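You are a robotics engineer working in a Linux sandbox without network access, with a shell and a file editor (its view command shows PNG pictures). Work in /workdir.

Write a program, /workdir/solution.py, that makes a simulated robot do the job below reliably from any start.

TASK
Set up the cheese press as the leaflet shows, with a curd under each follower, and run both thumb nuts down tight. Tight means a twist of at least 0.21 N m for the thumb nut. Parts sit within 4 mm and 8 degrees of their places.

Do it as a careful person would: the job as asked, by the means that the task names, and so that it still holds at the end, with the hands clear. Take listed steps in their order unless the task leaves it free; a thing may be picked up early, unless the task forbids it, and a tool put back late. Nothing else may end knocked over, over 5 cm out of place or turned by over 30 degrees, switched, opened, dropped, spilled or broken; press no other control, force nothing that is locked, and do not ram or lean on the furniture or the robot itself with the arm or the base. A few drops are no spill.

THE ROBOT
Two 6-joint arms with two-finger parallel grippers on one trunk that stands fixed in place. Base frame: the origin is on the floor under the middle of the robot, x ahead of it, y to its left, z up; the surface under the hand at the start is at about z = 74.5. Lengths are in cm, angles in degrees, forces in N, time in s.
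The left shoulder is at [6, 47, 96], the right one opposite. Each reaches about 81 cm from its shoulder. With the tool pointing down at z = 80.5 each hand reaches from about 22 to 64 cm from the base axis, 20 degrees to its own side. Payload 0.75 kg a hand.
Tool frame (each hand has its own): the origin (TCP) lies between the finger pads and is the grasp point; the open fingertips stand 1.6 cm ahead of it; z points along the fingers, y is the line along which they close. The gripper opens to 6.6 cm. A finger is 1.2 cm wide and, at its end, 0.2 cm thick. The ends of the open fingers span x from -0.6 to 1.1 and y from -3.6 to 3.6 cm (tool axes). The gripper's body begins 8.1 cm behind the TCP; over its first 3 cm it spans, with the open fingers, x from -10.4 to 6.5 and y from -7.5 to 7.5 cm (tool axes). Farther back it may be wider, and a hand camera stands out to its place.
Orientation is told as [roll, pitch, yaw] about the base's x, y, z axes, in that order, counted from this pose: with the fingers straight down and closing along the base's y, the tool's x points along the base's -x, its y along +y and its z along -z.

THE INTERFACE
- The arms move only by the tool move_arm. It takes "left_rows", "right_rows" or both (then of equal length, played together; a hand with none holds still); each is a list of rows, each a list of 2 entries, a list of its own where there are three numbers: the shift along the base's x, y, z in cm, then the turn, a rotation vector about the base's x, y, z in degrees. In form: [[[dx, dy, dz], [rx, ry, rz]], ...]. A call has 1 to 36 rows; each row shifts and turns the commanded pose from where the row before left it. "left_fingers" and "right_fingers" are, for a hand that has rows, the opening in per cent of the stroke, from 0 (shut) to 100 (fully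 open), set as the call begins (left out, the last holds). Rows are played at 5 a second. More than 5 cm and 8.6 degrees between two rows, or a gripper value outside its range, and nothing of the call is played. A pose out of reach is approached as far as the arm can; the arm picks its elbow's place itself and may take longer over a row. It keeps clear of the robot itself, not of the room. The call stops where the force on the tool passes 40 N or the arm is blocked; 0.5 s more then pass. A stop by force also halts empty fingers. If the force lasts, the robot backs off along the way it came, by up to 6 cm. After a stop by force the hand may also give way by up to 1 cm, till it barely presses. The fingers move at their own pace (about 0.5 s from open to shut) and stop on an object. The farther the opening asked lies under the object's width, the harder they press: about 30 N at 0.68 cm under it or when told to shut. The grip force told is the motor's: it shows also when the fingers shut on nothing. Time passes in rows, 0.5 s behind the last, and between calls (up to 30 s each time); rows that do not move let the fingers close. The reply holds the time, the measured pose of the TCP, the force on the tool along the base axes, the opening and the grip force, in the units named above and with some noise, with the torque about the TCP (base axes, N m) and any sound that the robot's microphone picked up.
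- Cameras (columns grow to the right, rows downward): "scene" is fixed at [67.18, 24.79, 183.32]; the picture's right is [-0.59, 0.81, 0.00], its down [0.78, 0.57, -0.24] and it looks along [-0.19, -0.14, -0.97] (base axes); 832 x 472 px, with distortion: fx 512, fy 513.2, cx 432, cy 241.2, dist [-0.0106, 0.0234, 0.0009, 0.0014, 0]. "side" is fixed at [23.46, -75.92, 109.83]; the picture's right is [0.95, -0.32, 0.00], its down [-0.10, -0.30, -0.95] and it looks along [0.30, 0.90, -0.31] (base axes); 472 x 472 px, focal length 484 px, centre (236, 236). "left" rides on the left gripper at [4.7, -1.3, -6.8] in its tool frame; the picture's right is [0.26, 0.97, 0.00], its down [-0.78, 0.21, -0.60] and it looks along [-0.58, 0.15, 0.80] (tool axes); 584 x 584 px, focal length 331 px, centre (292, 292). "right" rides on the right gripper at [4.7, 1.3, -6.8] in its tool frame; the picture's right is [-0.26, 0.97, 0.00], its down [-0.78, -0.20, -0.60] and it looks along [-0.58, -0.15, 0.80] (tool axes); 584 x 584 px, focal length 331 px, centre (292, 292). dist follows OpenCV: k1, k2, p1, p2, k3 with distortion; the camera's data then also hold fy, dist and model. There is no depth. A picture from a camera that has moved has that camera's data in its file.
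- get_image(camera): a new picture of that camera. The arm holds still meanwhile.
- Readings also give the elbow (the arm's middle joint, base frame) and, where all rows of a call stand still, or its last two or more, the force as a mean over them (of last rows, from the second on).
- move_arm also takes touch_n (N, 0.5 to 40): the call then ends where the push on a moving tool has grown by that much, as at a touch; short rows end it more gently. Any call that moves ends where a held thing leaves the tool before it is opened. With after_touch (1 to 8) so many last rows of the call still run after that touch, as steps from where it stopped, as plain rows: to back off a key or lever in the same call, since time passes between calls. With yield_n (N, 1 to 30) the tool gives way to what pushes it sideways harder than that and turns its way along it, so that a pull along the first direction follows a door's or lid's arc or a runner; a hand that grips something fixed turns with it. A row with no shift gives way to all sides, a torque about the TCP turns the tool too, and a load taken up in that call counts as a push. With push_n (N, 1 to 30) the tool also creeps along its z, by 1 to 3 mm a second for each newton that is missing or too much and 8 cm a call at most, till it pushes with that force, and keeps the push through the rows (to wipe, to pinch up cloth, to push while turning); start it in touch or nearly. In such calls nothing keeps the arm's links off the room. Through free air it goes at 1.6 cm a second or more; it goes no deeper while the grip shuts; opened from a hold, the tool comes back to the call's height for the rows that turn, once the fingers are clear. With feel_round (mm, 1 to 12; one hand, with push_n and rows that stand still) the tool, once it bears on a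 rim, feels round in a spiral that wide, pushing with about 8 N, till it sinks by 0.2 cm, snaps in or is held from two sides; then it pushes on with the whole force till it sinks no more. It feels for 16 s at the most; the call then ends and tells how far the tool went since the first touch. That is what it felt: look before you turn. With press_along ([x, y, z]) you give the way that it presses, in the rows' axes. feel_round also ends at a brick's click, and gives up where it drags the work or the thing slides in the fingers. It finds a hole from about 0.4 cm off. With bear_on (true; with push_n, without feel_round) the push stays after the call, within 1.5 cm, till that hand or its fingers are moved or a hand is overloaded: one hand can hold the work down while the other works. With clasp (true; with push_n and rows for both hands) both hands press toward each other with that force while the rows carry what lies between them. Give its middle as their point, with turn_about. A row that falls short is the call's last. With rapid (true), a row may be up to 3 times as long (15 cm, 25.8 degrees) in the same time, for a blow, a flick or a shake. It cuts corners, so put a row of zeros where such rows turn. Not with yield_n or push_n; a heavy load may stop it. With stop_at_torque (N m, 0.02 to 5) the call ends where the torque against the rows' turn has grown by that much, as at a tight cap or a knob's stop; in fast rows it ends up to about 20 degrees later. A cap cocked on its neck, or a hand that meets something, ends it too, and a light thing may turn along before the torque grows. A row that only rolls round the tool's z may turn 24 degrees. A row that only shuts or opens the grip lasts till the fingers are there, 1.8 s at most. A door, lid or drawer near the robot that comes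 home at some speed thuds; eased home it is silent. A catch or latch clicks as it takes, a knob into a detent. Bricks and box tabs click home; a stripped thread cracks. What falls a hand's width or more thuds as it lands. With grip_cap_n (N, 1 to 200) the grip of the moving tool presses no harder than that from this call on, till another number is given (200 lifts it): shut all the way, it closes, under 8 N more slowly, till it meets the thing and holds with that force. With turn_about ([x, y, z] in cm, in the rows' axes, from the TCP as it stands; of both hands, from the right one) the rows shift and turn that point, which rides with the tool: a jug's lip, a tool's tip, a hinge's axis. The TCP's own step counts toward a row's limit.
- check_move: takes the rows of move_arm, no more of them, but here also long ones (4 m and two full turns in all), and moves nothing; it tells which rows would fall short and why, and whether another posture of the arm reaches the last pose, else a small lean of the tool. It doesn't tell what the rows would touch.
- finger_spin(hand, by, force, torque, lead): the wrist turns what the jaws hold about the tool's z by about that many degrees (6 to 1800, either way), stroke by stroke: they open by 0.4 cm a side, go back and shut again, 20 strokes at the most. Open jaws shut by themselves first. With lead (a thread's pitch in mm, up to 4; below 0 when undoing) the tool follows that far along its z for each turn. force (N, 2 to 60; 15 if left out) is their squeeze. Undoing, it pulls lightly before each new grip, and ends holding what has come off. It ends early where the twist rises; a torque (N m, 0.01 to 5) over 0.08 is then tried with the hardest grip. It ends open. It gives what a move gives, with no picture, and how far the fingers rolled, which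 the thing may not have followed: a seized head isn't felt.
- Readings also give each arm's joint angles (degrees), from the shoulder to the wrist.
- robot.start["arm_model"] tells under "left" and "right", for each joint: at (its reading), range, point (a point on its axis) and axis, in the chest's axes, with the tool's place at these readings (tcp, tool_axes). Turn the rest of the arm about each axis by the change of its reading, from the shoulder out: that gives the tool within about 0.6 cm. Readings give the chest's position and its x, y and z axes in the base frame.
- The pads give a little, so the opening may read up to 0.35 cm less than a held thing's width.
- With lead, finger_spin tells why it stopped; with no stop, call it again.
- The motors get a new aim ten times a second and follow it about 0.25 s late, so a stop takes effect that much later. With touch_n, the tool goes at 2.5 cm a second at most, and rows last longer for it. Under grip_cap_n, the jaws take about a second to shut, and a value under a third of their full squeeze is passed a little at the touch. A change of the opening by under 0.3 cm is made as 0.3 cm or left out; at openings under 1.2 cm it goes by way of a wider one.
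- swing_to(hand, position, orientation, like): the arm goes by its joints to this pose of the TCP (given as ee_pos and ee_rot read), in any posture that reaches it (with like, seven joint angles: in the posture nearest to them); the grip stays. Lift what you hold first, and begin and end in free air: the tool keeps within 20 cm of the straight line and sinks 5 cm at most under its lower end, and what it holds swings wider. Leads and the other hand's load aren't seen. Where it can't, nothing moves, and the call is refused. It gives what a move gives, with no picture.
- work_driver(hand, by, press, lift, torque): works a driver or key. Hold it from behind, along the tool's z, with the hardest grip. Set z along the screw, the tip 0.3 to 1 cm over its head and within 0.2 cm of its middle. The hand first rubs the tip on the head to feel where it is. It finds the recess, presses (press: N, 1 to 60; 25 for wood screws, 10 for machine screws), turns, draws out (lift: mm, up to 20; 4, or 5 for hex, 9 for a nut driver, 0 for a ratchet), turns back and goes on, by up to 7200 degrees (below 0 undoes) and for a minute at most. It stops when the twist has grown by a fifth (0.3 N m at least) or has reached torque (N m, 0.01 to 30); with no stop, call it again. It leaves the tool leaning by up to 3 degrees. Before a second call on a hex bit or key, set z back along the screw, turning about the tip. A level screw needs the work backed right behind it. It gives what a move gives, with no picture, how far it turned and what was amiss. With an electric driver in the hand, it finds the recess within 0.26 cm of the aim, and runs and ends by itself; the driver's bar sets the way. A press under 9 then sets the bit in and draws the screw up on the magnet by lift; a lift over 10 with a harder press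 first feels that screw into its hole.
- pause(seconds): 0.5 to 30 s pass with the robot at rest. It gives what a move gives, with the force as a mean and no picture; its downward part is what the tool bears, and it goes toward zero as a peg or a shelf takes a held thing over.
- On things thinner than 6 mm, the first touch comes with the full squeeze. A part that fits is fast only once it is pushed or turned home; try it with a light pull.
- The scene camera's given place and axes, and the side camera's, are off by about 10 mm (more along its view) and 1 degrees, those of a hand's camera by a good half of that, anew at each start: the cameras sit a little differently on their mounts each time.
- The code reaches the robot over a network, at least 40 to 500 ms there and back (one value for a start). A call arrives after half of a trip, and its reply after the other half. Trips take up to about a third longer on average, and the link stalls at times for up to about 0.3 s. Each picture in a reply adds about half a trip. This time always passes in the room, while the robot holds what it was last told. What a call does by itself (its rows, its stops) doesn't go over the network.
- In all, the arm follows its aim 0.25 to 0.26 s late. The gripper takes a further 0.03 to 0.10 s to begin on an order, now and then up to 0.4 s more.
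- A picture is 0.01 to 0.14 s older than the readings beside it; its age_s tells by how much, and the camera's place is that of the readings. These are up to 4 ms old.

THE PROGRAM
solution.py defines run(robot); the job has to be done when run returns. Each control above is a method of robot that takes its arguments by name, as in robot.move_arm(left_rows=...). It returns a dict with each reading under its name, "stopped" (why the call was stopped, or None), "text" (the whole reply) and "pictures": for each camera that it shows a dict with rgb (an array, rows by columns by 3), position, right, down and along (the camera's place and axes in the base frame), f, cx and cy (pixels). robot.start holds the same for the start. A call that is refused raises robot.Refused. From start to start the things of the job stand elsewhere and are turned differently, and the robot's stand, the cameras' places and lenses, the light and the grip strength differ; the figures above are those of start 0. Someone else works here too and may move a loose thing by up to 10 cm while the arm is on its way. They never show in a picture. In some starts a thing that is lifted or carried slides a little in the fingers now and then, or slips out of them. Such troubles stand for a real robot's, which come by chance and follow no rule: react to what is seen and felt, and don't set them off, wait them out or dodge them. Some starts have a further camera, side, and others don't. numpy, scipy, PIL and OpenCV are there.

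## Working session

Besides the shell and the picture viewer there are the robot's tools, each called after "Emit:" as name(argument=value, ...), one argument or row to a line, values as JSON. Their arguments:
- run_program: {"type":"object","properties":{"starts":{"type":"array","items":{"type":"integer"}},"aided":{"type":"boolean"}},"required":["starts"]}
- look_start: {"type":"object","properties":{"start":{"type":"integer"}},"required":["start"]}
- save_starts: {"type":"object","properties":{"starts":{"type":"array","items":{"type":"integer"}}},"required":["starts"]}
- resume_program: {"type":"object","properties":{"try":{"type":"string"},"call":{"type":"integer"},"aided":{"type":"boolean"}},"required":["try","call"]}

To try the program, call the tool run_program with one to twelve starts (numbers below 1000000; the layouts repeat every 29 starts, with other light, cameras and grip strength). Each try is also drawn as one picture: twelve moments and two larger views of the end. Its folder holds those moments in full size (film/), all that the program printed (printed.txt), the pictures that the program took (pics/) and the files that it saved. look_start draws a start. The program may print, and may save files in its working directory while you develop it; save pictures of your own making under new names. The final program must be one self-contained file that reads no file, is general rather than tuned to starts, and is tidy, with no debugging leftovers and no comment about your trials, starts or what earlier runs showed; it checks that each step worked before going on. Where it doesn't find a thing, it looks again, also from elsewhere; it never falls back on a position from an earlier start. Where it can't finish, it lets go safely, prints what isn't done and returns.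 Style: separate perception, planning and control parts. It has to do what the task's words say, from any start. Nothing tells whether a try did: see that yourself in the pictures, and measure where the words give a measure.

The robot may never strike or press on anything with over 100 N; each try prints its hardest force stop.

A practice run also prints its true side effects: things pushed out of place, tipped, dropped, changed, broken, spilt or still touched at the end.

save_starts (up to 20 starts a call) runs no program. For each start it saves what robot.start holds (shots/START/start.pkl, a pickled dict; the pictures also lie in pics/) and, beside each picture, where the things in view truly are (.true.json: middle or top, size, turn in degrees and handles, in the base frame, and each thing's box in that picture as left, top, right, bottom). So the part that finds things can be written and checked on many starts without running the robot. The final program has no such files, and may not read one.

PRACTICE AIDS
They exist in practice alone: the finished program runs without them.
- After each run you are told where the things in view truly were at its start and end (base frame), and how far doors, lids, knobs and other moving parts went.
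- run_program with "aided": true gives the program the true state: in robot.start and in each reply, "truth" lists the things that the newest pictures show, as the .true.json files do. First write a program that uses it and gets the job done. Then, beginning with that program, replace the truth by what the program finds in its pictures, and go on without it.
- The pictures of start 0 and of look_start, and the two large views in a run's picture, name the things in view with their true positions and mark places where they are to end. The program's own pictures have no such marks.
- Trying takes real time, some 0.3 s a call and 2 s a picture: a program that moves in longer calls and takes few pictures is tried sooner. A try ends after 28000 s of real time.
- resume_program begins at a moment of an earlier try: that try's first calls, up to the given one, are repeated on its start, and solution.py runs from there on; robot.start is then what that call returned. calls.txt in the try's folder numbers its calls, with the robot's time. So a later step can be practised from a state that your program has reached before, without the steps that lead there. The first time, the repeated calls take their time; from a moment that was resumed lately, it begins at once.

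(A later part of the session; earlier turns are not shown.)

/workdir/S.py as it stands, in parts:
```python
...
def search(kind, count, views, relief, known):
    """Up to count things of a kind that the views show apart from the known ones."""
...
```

```bash
cd /workdir; cat exp/sum.sh exp/ctx.sh exp/rp.py exp/rq.py exp/ed.py build.sh; for s in 2 5 6 7 8 9 10 11 12 13 14 15; do echo "== $s"; grep -B1 "SETBACK" runs/028_start$s/dev.txt | grep -v "^--" | cut -c1-170; done
```

```text
#!/bin/bash
# exp/sum.sh RUN : the key lines of each dev.txt
for d in /workdir/runs/$1*; do echo "== $d"; grep -E "SETBACK|REACH|PUT |TIGHT|FAILED|real s|Error|calibrate" $d/dev.txt | sed -E 's/ p \[[^]]*\]//; s/ +/ /g' | cut -c1-${2:-110}; done
#!/bin/bash
# exp/ctx.sh RUN N : N lines before each setback
grep -v "stopped: None" /workdir/runs/$1/dev.txt | grep -B${2:-12} SETBACK | sed -E 's/ +/ /g' | cut -c1-170
from ds import *
import S,glob
def _reg():
    reg={k:v for k,v in vars(S).items() if isinstance(v,(Kind,type)) and not k.startswith('_')}
    reg.update({k+'.shape':v.shape for k,v in reg.items() if isinstance(v,Kind)}); reg['SPY']=reg['REFUSED']=None
    return reg
def unp(f):
    reg=_reg()
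    class U(pickle.Unpickler):
        def persistent_load(s,k): return reg[k]
    return U(open(f,'rb')).load()
def rdir(r): return glob.glob('/workdir/runs/%s*'%r)[0] if not r.startswith('/') else r
_order={}
def fill(r,v):
    if v.rgb is None:
        d=rdir(r)
        if d not in _order:
            log=pickle.load(open(d+'/log.pkl','rb'))[1]; idx=[i+1 for i,c in enumerate(log) if c[0]=='get_image']
            files=[f for f in sorted(glob.glob(d+'/pics/*.png'),key=lambda f:int(f.split('/')[-1].split('_')[0])) if not f.split('/')[-1].startswith('000')]
            _order[d]=dict(zip(idx,files[-len(idx):]))
        v.rgb=cv2.imread(_order[d][v.index])[...,::-1].copy()
    return v
def fits(r): return unp(rdir(r)+'/fits.pkl')
def get(r,i,F=None):
    kind,p0,p1,V,others,doubt,axis=(F or fits(r))[i]
    return kind,p0,p1,[fill(r,v) for v in V],others,doubt,axis
def full(v,things,others=(),scale=1.0):
    im=cv2.resize(v.rgb,None,fx=scale,fy=scale,interpolation=cv2.INTER_CUBIC)
    for t,c in zip(things,((255,0,0),(0,255,0),(0,128,255))):
        for q in (v.project(t.pose(visible_edges(v,t,others)[0]))+.5)*scale-.5: cv2.circle(im,(int(q[0]*16),int(q[1]*16)),14,c,-1,cv2.LINE_AA,4)
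    return im[::-1,::-1].copy()
if __name__=='__main__':
    r=sys.argv[1]; F=fits(r); ims=[]
    for a in sys.argv[2:]:
        kind,p0,p1,V,others,doubt,axis=get(r,int(a.strip('f')),F); v=V[-1]
        if a.endswith('f') or kind.shape.radius>8: im=full(v,[Thing(kind,p1),Thing(kind,p0)],others,.85)
        else:
            pts=[v.project(p(visible_edges(v,Thing(kind,p),others)[0])) for p in (p1,p0)]
            im=crop(v,p1(kind.shape.middle),kind.shape.radius*1.5,496,np.vstack(pts),[(255,0,0)]*len(pts[0])+[(0,255,0)]*len(pts[1]))
        cv2.putText(im,'%s %s'%(a,kind.name),(5,20),0,.6,(255,255,0),2); ims.append(im)
    sheet(ims,3)
"""python exp/rq.py RUN:i RUN:if ...  overlays from several runs (f = full picture, z = zoom on the first rod top)"""
from rp import *
ims=[]; C={}
for a in sys.argv[1:]:
    r,i=a.split(':'); F=C.setdefault(r,fits(r))
    kind,p0,p1,V,others,doubt,axis=get(r,int(i.strip('fz')),F); v=V[-1]
    if i.endswith('z'):
        c=min((p1([e*ROD_X,0,ROD_TOP]) for e in ENDS),key=lambda p:norm(p-v.tool.p))
        pts=[v.project(p(visible_edges(v,Thing(kind,p),others)[0])) for p in (p1,)]
        im=crop(v,c,2.5,496,np.vstack(pts),[(255,0,0)]*len(pts[0]))
    elif i.endswith('f') or kind.shape.radius>8: im=full(v,[Thing(kind,p1),Thing(kind,p0)],others,.85)
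    else:
        pts=[v.project(p(visible_edges(v,Thing(kind,p),others)[0])) for p in (p1,p0)]
        im=crop(v,p1(kind.shape.middle),kind.shape.radius*1.5,496,np.vstack(pts),[(255,0,0)]*len(pts[0])+[(0,255,0)]*len(pts[1]))
    cv2.putText(im,'%s %s'%(a[-9:],kind.name),(5,20),0,.6,(255,255,0),2); ims.append(im)
sheet(ims,3)
def sub(f,a,b,n=1):
    import glob
    f=glob.glob('/workdir/src/%s*'%f)[0] if '/' not in f else f
    s=open(f).read(); assert a in s,(f,a); open(f,'w').write(s.replace(a,b,n))
def between(f,a,b,new):
    import glob
    f=glob.glob('/workdir/src/%s*'%f)[0] if '/' not in f else f
    s=open(f).read(); i=s.index(a); j=s.index(b,i) if b else len(s); open(f,'w').write(s[:i]+new+s[j:])
#!/bin/bash
# ./build.sh            -> final file
# ./build.sh dev        -> final + harness
# ./build.sh exp/x.py   -> library parts + experiment + harness
cd /workdir
LIB=$(ls src/[0-5]*.py)
if [ -z "$1" ]; then cat $LIB src/[6-8]*.py > solution.py
elif [ "$1" = dev ]; then cat $LIB src/[6-8]*.py src/90_dev.py > solution.py
else cat $LIB $(ls src/[6-8]*.py 2>/dev/null) "$1" src/90_dev.py > solution.py; fi
cat $LIB $(ls src/[6-8]*.py 2>/dev/null) > S.py
python -m py_compile solution.py && wc -l solution.py
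== 2
  !call 62 move_arm t 145.5 stopped: stopped in row 5 (left hand): the force on the tool passed its limit at 40 N (the readings 
[64 147s] SETBACK a move was stopped in row 5 (left hand): the force on the tool passed its limit at 40 N (the readings are from after the stop); the commanded pose is no
    fit#104 base      n2 sup 0.07 moved [0. 0. 0.] turned [0. 0. 0.] tilt 0.0 at [28.82 -0.44 83.3 ] FAILED
[339 701s] SETBACK the base is not where it was
checkpoint 339 time 701.0 cpu 118
[340 705s] SETBACK there is no room to set the bar down
checkpoint 340 time 704.6 cpu 118
[341 707s] SETBACK there is no room to set the bar down
checkpoint 341 time 707.3 cpu 119
[342 710s] SETBACK there is no room to set the bar down
[343 713s] SETBACK there is no room to set the bar down
[344 715s] SETBACK there is no room to set the bar down
    fit#105 bar       n1 sup 0.08 moved [0. 0. 0.] turned [0. 0. 0.] tilt 0.0 at [ 32.  -30.   75.3] FAILED
[351 733s] SETBACK the bar is not where it was
== 5
  !call 81 move_arm t 207.9 stopped: stopped in row 11 (left hand): the held thing left the tool; the commanded pose is now the {'heard': 'thud'}
[82 209s] SETBACK a move was stopped in row 11 (left hand): the held thing left the tool; the commanded pose is now the measured one
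    fit#47 whey pan  n6 sup 0.04 moved [0. 0. 0.] turned [0. 0. 0.] tilt 0.0 at [29.17  0.98 77.77] FAILED
[205 546s] SETBACK a whey pan is not to be seen
    fit#86 whey pan  n6 sup 0.04 moved [0. 0. 0.] turned [0. 0. 0.] tilt 0.0 at [29.15  0.99 77.75] FAILED
[327 910s] SETBACK a whey pan is not to be seen
    fit#125 whey pan  n6 sup 0.04 moved [0. 0. 0.] turned [0. 0. 0.] tilt 0.0 at [29.17  1.   77.73] FAILED
[451 1273s] SETBACK a whey pan is not to be seen
    fit#164 whey pan  n6 sup 0.04 moved [0. 0. 0.] turned [0. 0. 0.] tilt 0.0 at [29.16  1.   77.72] FAILED
[573 1633s] SETBACK a whey pan is not to be seen
== 6
    fit#138 thumb nut n1 sup 0.15 moved [0. 0. 0.] turned [0. 0. 0.] tilt 1.1 at [30.79 -9.55 92.1 ] FAILED
[449 961s] SETBACK the thumb nut is not between the fingers
== 7
    play [271 530s] right rows 1 free False at [ 68.24 -34.15  78.92] off [0.15 0.05 0.7 ] F [-21.2, -3.6, 1.6]
[271 530s] SETBACK the fingers do not get round the bar
    fit#166 thumb nut n1 sup 0.73 moved [ 0.   -0.1  -0.07] turned [-2.3 -1.6 21.9] tilt 2.7 at [27.82 -9.32 91.68]
[617 1246s] SETBACK the thumb nut has been moved
== 8
    fit#151 thumb nut n1 sup 0.09 moved [0. 0. 0.] turned [0. 0. 0.] tilt 0.7 at [28.24 -7.12 92.31] FAILED
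[530 1162s] SETBACK the thumb nut is not between the fingers
    fit#165 spring    n6 sup 0.37 moved [0. 0. 0.] turned [0. 0. 0.] tilt 0.0 at [27.75 -7.77 89.32] FAILED
[653 1452s] SETBACK a spring is not to be seen
    fit#176 base      n2 sup 0.18 moved [0. 0. 0.] turned [0. 0. 0.] tilt 0.0 at [28.62  1.91 83.23] FAILED
[714 1611s] SETBACK the base is not where it was
  !call 717 move_arm t 1626.2 stopped: stopped in row 7 (right hand): the force on the tool passed its limit at 52 N (the reading 
[718 1627s] SETBACK a move was stopped in row 7 (right hand): the force on the tool passed its limit at 52 N (the readings are from after the stop); the commanded pose is
    fit#202 mold      n6 sup 0.08 moved [0. 0. 0.] turned [0. 0. 0.] tilt 0.0 at [28.27 -1.76 80.25] FAILED
[843 1949s] SETBACK a whey pan is not to be seen
== 9
  !call 63 move_arm t 157.9 stopped:  {'right hand out of reach, approached as far as the arm can': 'row 17 (row 17: joint 6 at its end (1 is at the shoulder); short by 1
[64 159s] SETBACK the left arm has not got where it was sent
    play [71 175s] left rows 21 free True at [ 33.09  47.39 100.11] off [ 0.09  0.39 -0.89] F [1.1, -0.2, 2.1]
[73 183s] SETBACK the right arm has not got where it was sent
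    fit#26 whey pan  n1 sup 0.16 moved [0. 0. 0.] turned [0. 0. 0.] tilt 1.3 at [29.48 -0.4  81.87] FAILED
[156 377s] SETBACK the whey pan is not in the fingers
    play [251 587s] left rows 5 free False at [56.59 39.9  81.34] off [-0.03  0.08  0.01] F [-6.3, 1.6, -1.3]
[252 588s] SETBACK the fingers have missed the mold
    fit#173 thumb nut n1 sup 0.15 moved [0. 0. 0.] turned [0. 0. 0.] tilt 0.8 at [42.4   9.61 77.67] FAILED
[608 1321s] SETBACK the thumb nut is not in the fingers
== 10
    fit#151 thumb nut n1 sup 0.13 moved [0. 0. 0.] turned [0. 0. 0.] tilt 1.4 at [29.15 14.8  91.89] FAILED
[533 1135s] SETBACK the thumb nut is not between the fingers
== 11
    fit#46 curd      n2 sup 0.30 moved [0. 0. 0.] turned [0. 0. 0.] tilt 0.3 at [ 50.26 -14.75  77.68] FAILED
[181 400s] SETBACK the curd is not where it was
    fit#149 thumb nut n1 sup 0.05 moved [0. 0. 0.] turned [0. 0. 0.] tilt 0.9 at [28.11 -8.48 92.11] FAILED
[485 1039s] SETBACK the thumb nut is not between the fingers
== 12
    fit#136 thumb nut n1 sup 0.13 moved [0. 0. 0.] turned [0. 0. 0.] tilt 0.7 at [ 29.01 -10.11  92.11] FAILED
[431 838s] SETBACK the thumb nut is not between the fingers
    fit#160 mold      n6 sup 0.08 moved [0. 0. 0.] turned [0. 0. 0.] tilt 0.0 at [28.89  3.61 80.43] FAILED
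[554 1128s] SETBACK a whey pan is not to be seen
    fit#172 mold      n6 sup 0.07 moved [0. 0. 0.] turned [0. 0. 0.] tilt 0.0 at [28.89  3.61 80.43] FAILED
[676 1443s] SETBACK a whey pan is not to be seen
    fit#184 mold      n6 sup 0.09 moved [0. 0. 0.] turned [0. 0. 0.] tilt 0.0 at [28.89  3.61 80.43] FAILED
[800 1756s] SETBACK a whey pan is not to be seen
    fit#196 mold      n6 sup 0.10 moved [0. 0. 0.] turned [0. 0. 0.] tilt 0.0 at [28.89  3.61 80.43] FAILED
[922 2067s] SETBACK a whey pan is not to be seen
== 13
    play [127 285s] left rows 4 free False at [25.6  -0.49 79.51] off [ 0.25 -0.65  1.92] F [-5.5, 9.9, 11.7]
[128 288s] SETBACK the whey pan does not go into its place
    fit#145 thumb nut n1 sup 0.00 moved [0. 0. 0.] turned [0. 0. 0.] tilt 0.2 at [ 52.54 -32.38  76.29] FAILED
[472 1008s] SETBACK the thumb nut is not where it was
    fit#179 thumb nut n1 sup 0.14 moved [0. 0. 0.] turned [0. 0. 0.] tilt 1.1 at [30.32 -9.9  91.9 ] FAILED
[626 1354s] SETBACK the thumb nut is not between the fingers
== 14
    play [358 707s] right rows 8 free False at [25.75 13.43 79.57] off [-0.04 -0.45  3.12] F [-1.2, -6.1, 3.7]
[361 712s] SETBACK the right arm has not got where it was sent
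    fit#160 thumb nut n1 sup 0.76 moved [-0.   -0.14  0.05] turned [-1.2  2.4 12.9] tilt 2.7 at [36.4  11.83 91.72]
[617 1229s] SETBACK the thumb nut has been moved
    fit#174 spring    n6 sup 0.44 moved [0. 0. 0.] turned [0. 0. 0.] tilt 0.0 at [27.83 -5.52 89.14] FAILED
[740 1497s] SETBACK a spring is not to be seen
    fit#187 thumb nut n6 sup 0.55 moved [-0.16  0.36 -0.59] turned [ 1.3  0.4 -6.3] tilt 1.4 at [27.64 -5.18 91.62]
[864 1783s] SETBACK a spring is not to be seen
== 15
checkpoint 334 time 645.4 cpu 106
[334 645s] SETBACK no arm can bring a spring to its place
    fit#113 spring    n1 sup 0.06 moved [0. 0. 0.] turned [0. 0. 0.] tilt 0.0 at [21.62 -3.11 75.8 ] FAILED
[380 757s] SETBACK the spring is not where it was
checkpoint 423 time 840.0 cpu 139
[423 840s] SETBACK no arm can bring a spring to its place
checkpoint 465 time 933.8 cpu 150
[465 934s] SETBACK no arm can bring a spring to its place
checkpoint 509 time 1024.1 cpu 160
[509 1024s] SETBACK no arm can bring a spring to its place
```

```bash
cd /workdir; cat exp/e30.py 2>/dev/null | head -50; grep NOTE runs/029_start12/dev.txt | head -70
```

```text
def experiment(job):
    w, rig = job.worker, job.rig
    seat = w.seats[-2]; nut = seat.part
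    nut.pose = level_pose(nut.pose.p, nut.pose.yaw)
    take = plan_turning(rig.eyes, nut); arm = w.clear_way_for(take.eye); w.reach(take)
    def note(tag):
        v = rig.look(arm); T = SPY.truth
        n = min((t for t in T if 'nut' in t['name']), key=lambda t: norm(np.subtract(t['centre'], nut.middle)))
        b = [t for t in T if 'base' in t['name']]
        p, s = max((fit(NUT, nut.pose.shifted(vec(a, c, 0)), [v], w.surroundings(arm, nut).things, 0.3, Guess(nut.pose, (0.6, 0.6, 0.15), (1, 1, 12), NUT.shape.middle))
                    for a in (-.5, 0, .5) for c in (-.5, 0, .5)), key=lambda e: e[1])
        dbg("NOTE %-8s true nut %s yaw %s base %s | tool %s axis %s seen nut %s sup %.2f w %.2f F %s" % (tag, n['centre'], n['yaw'], b and (b[0]['centre'], b[0]['yaw'], b[0]['tilt']), arm.tool.p, np.degrees(arm.tool.axis[:2]), p(NUT.shape.middle), s, arm.opening, rig.reply[arm.hand + "_contact_force"]))
        return p, s
    def follow(p):
        nut.pose = p
        goal = Pose(nut.pose.p + take.hold.p, swing(arm.tool.axis, -Z) @ arm.tool.R)
        for _ in range(2):
            if norm(goal.p - arm.tool.p) > 0.2:
                rig.play({arm: [arm.told + arm.nudge(goal, np.zeros((1, 3)))]}, free=False)
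    def stroke(force, parts, sign=1):
        if sign > 0: rig.roll(arm, -45 * max(0, np.ceil((arm.told[5] + 270 - Arm.ROLL_END) / 45)), 5.2)
        note("back")
        rig.fingers([arm], 0, force); rig.call("pause", seconds=0.5); note("shut")
        for k in range(parts):
            rig.roll(arm, sign * 270 / parts, 0, force); nut.pose = screwed(nut.pose, sign * 270 / parts); note("turn%d" % k)
        rig.fingers([arm], 5.2); return note("open")
    for force, parts in ((12, 3), (12, 3), (12, 1), (12, 1), (4, 1), (4, 1), (4, 1)):
        dbg("NOTE ---- force", force)
        p, s = stroke(force, parts)
        if s > 0.25: follow(p)
    rig.move(arm, arm.tool.backed(LOOK_BACK), 1.3)
    w.park(arm)
    import re
    arm = rig.arms[1]; out = []
    for y in (-30, -10, 0, 8, 14, 20):
        for z in (77, 83):
            for tilt in (0, 30):
                for roll in (0, 90, 180, -90):
                    poses = [arm.kinematics.facing(vec(x, y, z), tilt, roll) for x in range(34, 15, -1)]
                    at, rows = arm.command, []
                    for p in poses:
                        rows.append([(p.p - at.p).tolist(), rotation_vector(p.R @ at.R.T).tolist()]); at = p
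                    try: text = rig.robot._r.check_move(right_rows=rows)["text"]
                    except Exception as e: text = "ERR " + str(e)
                    out.append((y, z, tilt, roll, text))
    _pickle.dump(out, open("probe.pkl", "wb"))
NOTE ---- force 12
NOTE back     true nut [30.2, -9.4, 92.4] yaw 92.0 base ([29.9, 0.3, 83.3], 92.0, 0) | tool [29.52 -9.61 92.98] axis [ 0.48 -0.7 ] seen nut [29.38 -9.77 92.63] sup 0.57 w 5.21 F [-1.3, -2.5, -1.2]
NOTE shut     true nut [30.3, -9.3, 92.4] yaw 93.0 base ([29.9, 0.3, 83.3], 92.0, 0) | tool [29.58 -9.73 92.97] axis [ 0.52 -0.98] seen nut [29.41 -9.75 92.61] sup 0.54 w 2.98 F [-1.2, -3.7, 0.7]
NOTE turn0    true nut [30.3, -9.3, 92.4] yaw 3.0 base ([29.9, 0.4, 83.3], 92.0, 0) | tool [29.57 -9.86 92.95] axis [ 0.35 -1.12] seen nut [29.56 -9.7  92.55] sup 0.31 w 2.98 F [-2.7, -4.9, -0.2]
NOTE turn1    true nut [30.3, -9.3, 92.4] yaw -86.0 base ([29.9, 0.4, 83.3], 92.0, 0) | tool [29.41 -9.77 92.9 ] axis [ 0.29 -1.01] seen nut [29.62 -9.78 92.51] sup 0.69 w 2.98 F [-0.6, -2.1, 0.0]
NOTE turn2    true nut [30.2, -9.3, 92.3] yaw -176.0 base ([29.9, 0.3, 83.3], 92.0, 0) | tool [29.37 -9.67 92.87] axis [ 0.29 -0.97] seen nut [29.38 -9.86 92.49] sup 0.32 w 2.98 F [-2.9, -4.3, 0.1]
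NOTE open     true nut [30.3, -9.3, 92.3] yaw -176.0 base ([29.9, 0.3, 83.3], 92.0, 0) | tool [29.38 -9.69 92.89] axis [ 0.28 -1.05] seen nut [29.45 -9.85 92.49] sup 0.41 w 5.17 F [-3.6, -6.1, -3.5]
NOTE ---- force 12
NOTE back     true nut [30.3, -9.3, 92.3] yaw -176.0 base ([29.9, 0.3, 83.3], 92.0, 0) | tool [29.5  -9.64 92.92] axis [ 0.38 -0.92] seen nut [29.45 -9.75 92.53] sup 0.56 w 5.17 F [0.5, 0.3, -0.3]
NOTE shut     true nut [30.3, -9.3, 92.3] yaw -175.0 base ([29.9, 0.3, 83.3], 92.0, 0) | tool [29.5  -9.72 92.9 ] axis [ 0.26 -1.06] seen nut [29.48 -9.73 92.51] sup 0.49 w 2.98 F [2.6, 3.7, 5.5]
NOTE turn0    true nut [30.2, -9.3, 92.3] yaw 95.0 base ([29.9, 0.3, 83.3], 92.0, 0) | tool [29.45 -9.73 92.89] axis [ 0.22 -0.92] seen nut [29.44 -9.72 92.48] sup 0.30 w 2.98 F [0.3, -0.9, 0.5]
NOTE turn1    true nut [30.2, -9.4, 92.3] yaw 6.0 base ([29.9, 0.3, 83.3], 92.0, 0) | tool [29.43 -9.8  92.82] axis [ 0.32 -1.11] seen nut [29.47 -9.82 92.42] sup 0.68 w 2.97 F [1.0, -0.6, -0.3]
NOTE turn2    true nut [30.2, -9.4, 92.2] yaw -84.0 base ([29.9, 0.3, 83.3], 92.0, 0) | tool [29.38 -9.8  92.77] axis [ 0.16 -1.26] seen nut [29.38 -9.84 92.37] sup 0.33 w 2.98 F [0.8, 0.4, -0.5]
NOTE open     true nut [30.2, -9.4, 92.2] yaw -84.0 base ([29.9, 0.3, 83.3], 92.0, 0) | tool [29.39 -9.8  92.78] axis [ 0.2  -1.23] seen nut [29.39 -9.82 92.4 ] sup 0.42 w 5.17 F [0.7, 0.4, -0.4]
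NOTE ---- force 12
NOTE back     true nut [30.2, -9.4, 92.2] yaw -84.0 base ([29.9, 0.3, 83.3], 92.0, 0) | tool [29.47 -9.66 92.89] axis [ 0.23 -0.95] seen nut [29.38 -9.74 92.41] sup 0.54 w 5.17 F [-0.3, 0.3, -0.2]
NOTE shut     true nut [30.2, -9.4, 92.2] yaw -83.0 base ([29.9, 0.3, 83.3], 92.0, 0) | tool [29.54 -9.75 92.91] axis [ 0.27 -1.05] seen nut [29.41 -9.74 92.42] sup 0.54 w 3.04 F [3.1, 1.6, 3.9]
NOTE turn0    true nut [30.2, -9.3, 92.2] yaw 9.0 base ([29.9, 0.3, 83.3], 92.0, 0) | tool [29.36 -9.71 92.79] axis [ 0.23 -1.03] seen nut [29.38 -9.85 92.29] sup 0.34 w 2.98 F [-1.9, -4.3, 0.4]
NOTE open     true nut [29.9, -9.4, 92.1] yaw 9.0 base ([29.7, 0.3, 83.3], 91.0, 0) | tool [29.37 -9.68 92.77] axis [ 0.31 -1.07] seen nut [29.1  -9.92 92.26] sup 0.44 w 5.17 F [-3.1, -4.1, -1.8]
NOTE ---- force 12
NOTE back     true nut [29.9, -9.4, 92.1] yaw 9.0 base ([29.7, 0.3, 83.3], 91.0, 0) | tool [29.16 -9.94 92.94] axis [-0.48 -1.91] seen nut [29.08 -9.83 92.33] sup 0.57 w 5.17 F [-3.8, -4.6, -2.5]
NOTE shut     true nut [29.9, -9.5, 92.1] yaw 9.0 base ([29.8, 0.2, 83.3], 91.0, 0) | tool [29.12 -9.84 92.95] axis [-0.53 -1.69] seen nut [29.06 -9.87 92.32] sup 0.57 w 3.09 F [-4.5, -6.3, -0.8]
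NOTE turn0    true nut [29.9, -9.5, 92.1] yaw 105.0 base ([29.7, 0.2, 83.3], 91.0, 0) | tool [29.11 -9.84 92.9 ] axis [-0.3  -1.83] seen nut [29.1  -9.96 92.16] sup 0.34 w 3.04 F [1.9, 0.9, 0.1]
NOTE open     true nut [29.9, -9.5, 92.1] yaw 105.0 base ([29.7, 0.2, 83.3], 91.0, 0) | tool [29.07 -9.84 92.91] axis [-0.44 -1.76] seen nut [29.1  -9.95 92.2 ] sup 0.41 w 5.24 F [1.2, 2.9, 0.7]
NOTE ---- force 4
NOTE back     true nut [29.9, -9.5, 92.1] yaw 105.0 base ([29.7, 0.2, 83.3], 91.0, 0) | tool [29.18 -9.95 92.63] axis [-0.59 -2.52] seen nut [29.1  -9.85 92.25] sup 0.59 w 5.24 F [1.0, 0.2, 0.2]
NOTE shut     true nut [29.9, -9.5, 92.1] yaw 106.0 base ([29.8, 0.2, 83.3], 91.0, 0) | tool [29.13 -9.91 92.63] axis [-0.66 -2.43] seen nut [29.09 -9.89 92.25] sup 0.56 w 2.98 F [-0.2, -0.8, -0.5]
NOTE turn0    true nut [29.8, -9.5, 92.0] yaw -161.0 base ([29.7, 0.2, 83.3], 91.0, 0) | tool [29.03 -9.89 92.57] axis [-0.57 -2.6 ] seen nut [ 29.02 -10.01  92.11] sup 0.33 w 2.92 F [-0.5, -0.8, -0.4]
NOTE open     true nut [28.8, -9.7, 92.0] yaw -163.0 base ([29.2, 0.0, 83.3], 88.0, 0) | tool [29.09 -9.94 92.56] axis [-0.51 -2.75] seen nut [29.22 -9.8  92.1 ] sup 0.10 w 5.22 F [-4.0, -5.9, -4.8]
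NOTE ---- force 4
NOTE back     true nut [28.8, -9.7, 92.0] yaw -147.0 base ([29.2, 0.0, 83.3], 88.0, 0) | tool [29.11 -9.91 92.58] axis [-0.78 -2.55] seen nut [ 28.99 -10.09  92.1 ] sup 0.12 w 5.22 F [-1.4, 0.0, -0.5]
NOTE shut     true nut [28.8, -9.7, 92.0] yaw -145.0 base ([29.2, 0.0, 83.3], 88.0, 0) | tool [ 29.27 -10.01  92.61] axis [-0.62 -2.7 ] seen nut [29.48 -9.67 92.09] sup 0.13 w 2.68 F [-0.8, -1.7, -0.4]
NOTE turn0    true nut [29.7, -6.4, 92.0] yaw -140.0 base ([29.8, 3.3, 83.3], 89.0, 0) | tool [ 29.44 -10.3   92.7 ] axis [-0.47 -2.84] seen nut [29.13 -9.62 92.01] sup 0.18 w 0.76 F [-0.5, 1.5, 0.3]
NOTE open     true nut [29.6, -6.2, 92.0] yaw -159.0 base ([29.8, 3.5, 83.3], 89.0, 0) | tool [ 30.06 -11.02  92.85] axis [-0.24 -3.82] seen nut [29.31 -9.91 92.01] sup 0.15 w 5.14 F [-1.0, -8.3, 1.7]
NOTE ---- force 4
NOTE back     true nut [28.4, -6.1, 92.3] yaw -171.0 base ([29.2, 3.6, 83.6], 89.0, 4) | tool [ 30.28 -10.45  92.92] axis [ 0.47 -2.04] seen nut [ 29.33 -10.17  92.  ] sup 0.06 w 5.25 F [9.7, 6.5, 7.6]
NOTE shut     true nut [29.6, -6.2, 91.9] yaw 151.0 base ([29.8, 3.5, 83.3], 89.0, 0) | tool [ 29.66 -10.39  92.74] axis [-0.37 -2.19] seen nut [ 28.61 -10.46  92.01] sup 0.00 w 0.00 F [-0.9, -1.4, -0.5]
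NOTE turn0    true nut [29.6, -6.2, 91.9] yaw 151.0 base ([29.8, 3.5, 83.3], 89.0, 0) | tool [ 29.4  -10.29  92.92] axis [-0.78 -2.21] seen nut [29.48 -9.86 91.91] sup 0.17 w 0.00 F [0.4, 1.3, 2.0]
NOTE open     true nut [29.6, -6.2, 91.9] yaw 151.0 base ([29.8, 3.5, 83.3], 89.0, 0) | tool [ 29.41 -10.29  92.89] axis [-0.79 -2.22] seen nut [29.3  -9.89 91.93] sup 0.14 w 5.21 F [1.9, 3.9, 2.6]
```

```bash
cd /workdir; python - <<'E'
import re,glob,collections
C=collections.Counter()
for d in sorted(glob.glob('runs/028_*')):
    kind=None; seq=[]; n=0
    for l in open(d+'/dev.txt'):
        m=re.search(r'\] PUT (\w+)',l)
        if m: kind=m.group(1); seq=[]
        if kind and 'settle' in l: seq.append([re.search(r'-> ([\d.]+)',l).group(1),0])
        if kind and seq and 'rows 4 free False' in l: seq[-1][1]+=1
        if kind and ('PUT off' in l or 'SETBACK' in l):
            if seq: C[kind,tuple(s[1] for s in seq)]+=1
            if len(seq)>1 or seq and seq[0][1]>1: print(d[-7:],kind,seq,l.strip()[:60])
            kind=None
for k in sorted(C): print(k,C[k])
E
grep -h "!call" runs/02[0-9]*/dev.txt | grep -o "{.*" | sed -E 's/[0-9.]+/#/g' | cut -c1-150 | sort | uniq -c | sort -rn | head -20
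```

```text
start11 whey [['0.04', 2]] PUT off [-0.   -0.11  0.07] tilt 0.9
start11 thumb [['0.05', 2]] PUT off [0.05 0.08 0.01] tilt 1.2
start12 whey [['0.04', 2]] PUT off [0.11 0.   0.1 ] tilt 0.7
start13 whey [['0.05', 3], ['0.03', 3], ['0.10', 3], ['0.05', 3]] [128 288s] SETBACK the whey pan does not go into its place
start13 mold [['0.04', 2]] PUT off [-0.11  0.07  0.13] tilt 0.2
start15 spring [['0.14', 3]] PUT off [ 1.38  1.66 -1.57] tilt 43.8
_start9 whey [['0.04', 2]] PUT off [0.08 0.06 0.05] tilt 0.3
('bar', (1,)) 10
('curd', (1,)) 22
('follower', (1,)) 22
('mold', (1,)) 21
('mold', (2,)) 1
('spring', (1,)) 19
('spring', (3,)) 1
('thumb', (1,)) 16
('thumb', (2,)) 1
('whey', (1,)) 8
('whey', (2,)) 3
('whey', (3, 3, 3, 3)) 1
    725 {'stops so far': '#, the hardest at # N'}
      7 {'stopped in row # (right hand)': 'the torque grew by the amount asked; the commanded pose is now the measured one'}
      3 {'stopped in row # (left hand)': 'the torque grew by the amount asked; the commanded pose is now the measured one'}
      3 {'right hand out of reach, approached as far as the arm can': "row # (row #: the arm would meet the robot's body; short by # cm and # degrees)"}
      3 {'fingers rolled': #, 'strokes': #}
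      2 {'stops so far': '#, the hardest at # N', 'stopped in row # (right hand)': 'the torque grew by the amount asked; the commanded pose is now the measure
      2 {'stops so far': '#, the hardest at # N', 'stopped in row # (right hand)': 'the force on the tool passed its limit at # N (the readings are from after
      2 {'stopped in row # (right hand)': 'the held thing left the tool; the commanded pose is now the measured one'}
      2 {'right hand out of reach, approached as far as the arm can': 'row # (row #: the arm would meet the other arm; short by # cm and # degrees)'}
      1 {'stops so far': '#, the hardest at # N', 'stopped in row # (left hand)': 'the torque grew by the amount asked; the commanded pose is now the measured
      1 {'stops so far': '#, the hardest at # N', 'stopped in row # (left hand)': 'the force on the tool passed its limit at # N (the readings are from after 
      1 {'stopped in row # (left hand)': 'the held thing left the tool; the commanded pose is now the measured one'}
      1 {'right hand out of reach, approached as far as the arm can': 'row # (row #: joint # at its end (# is at the shoulder); short by # cm and # degrees)'}
      1 {'heard': 'thud, thud', 'stops so far': '#, the hardest at # N'}
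      1 {'heard': 'thud'}
```

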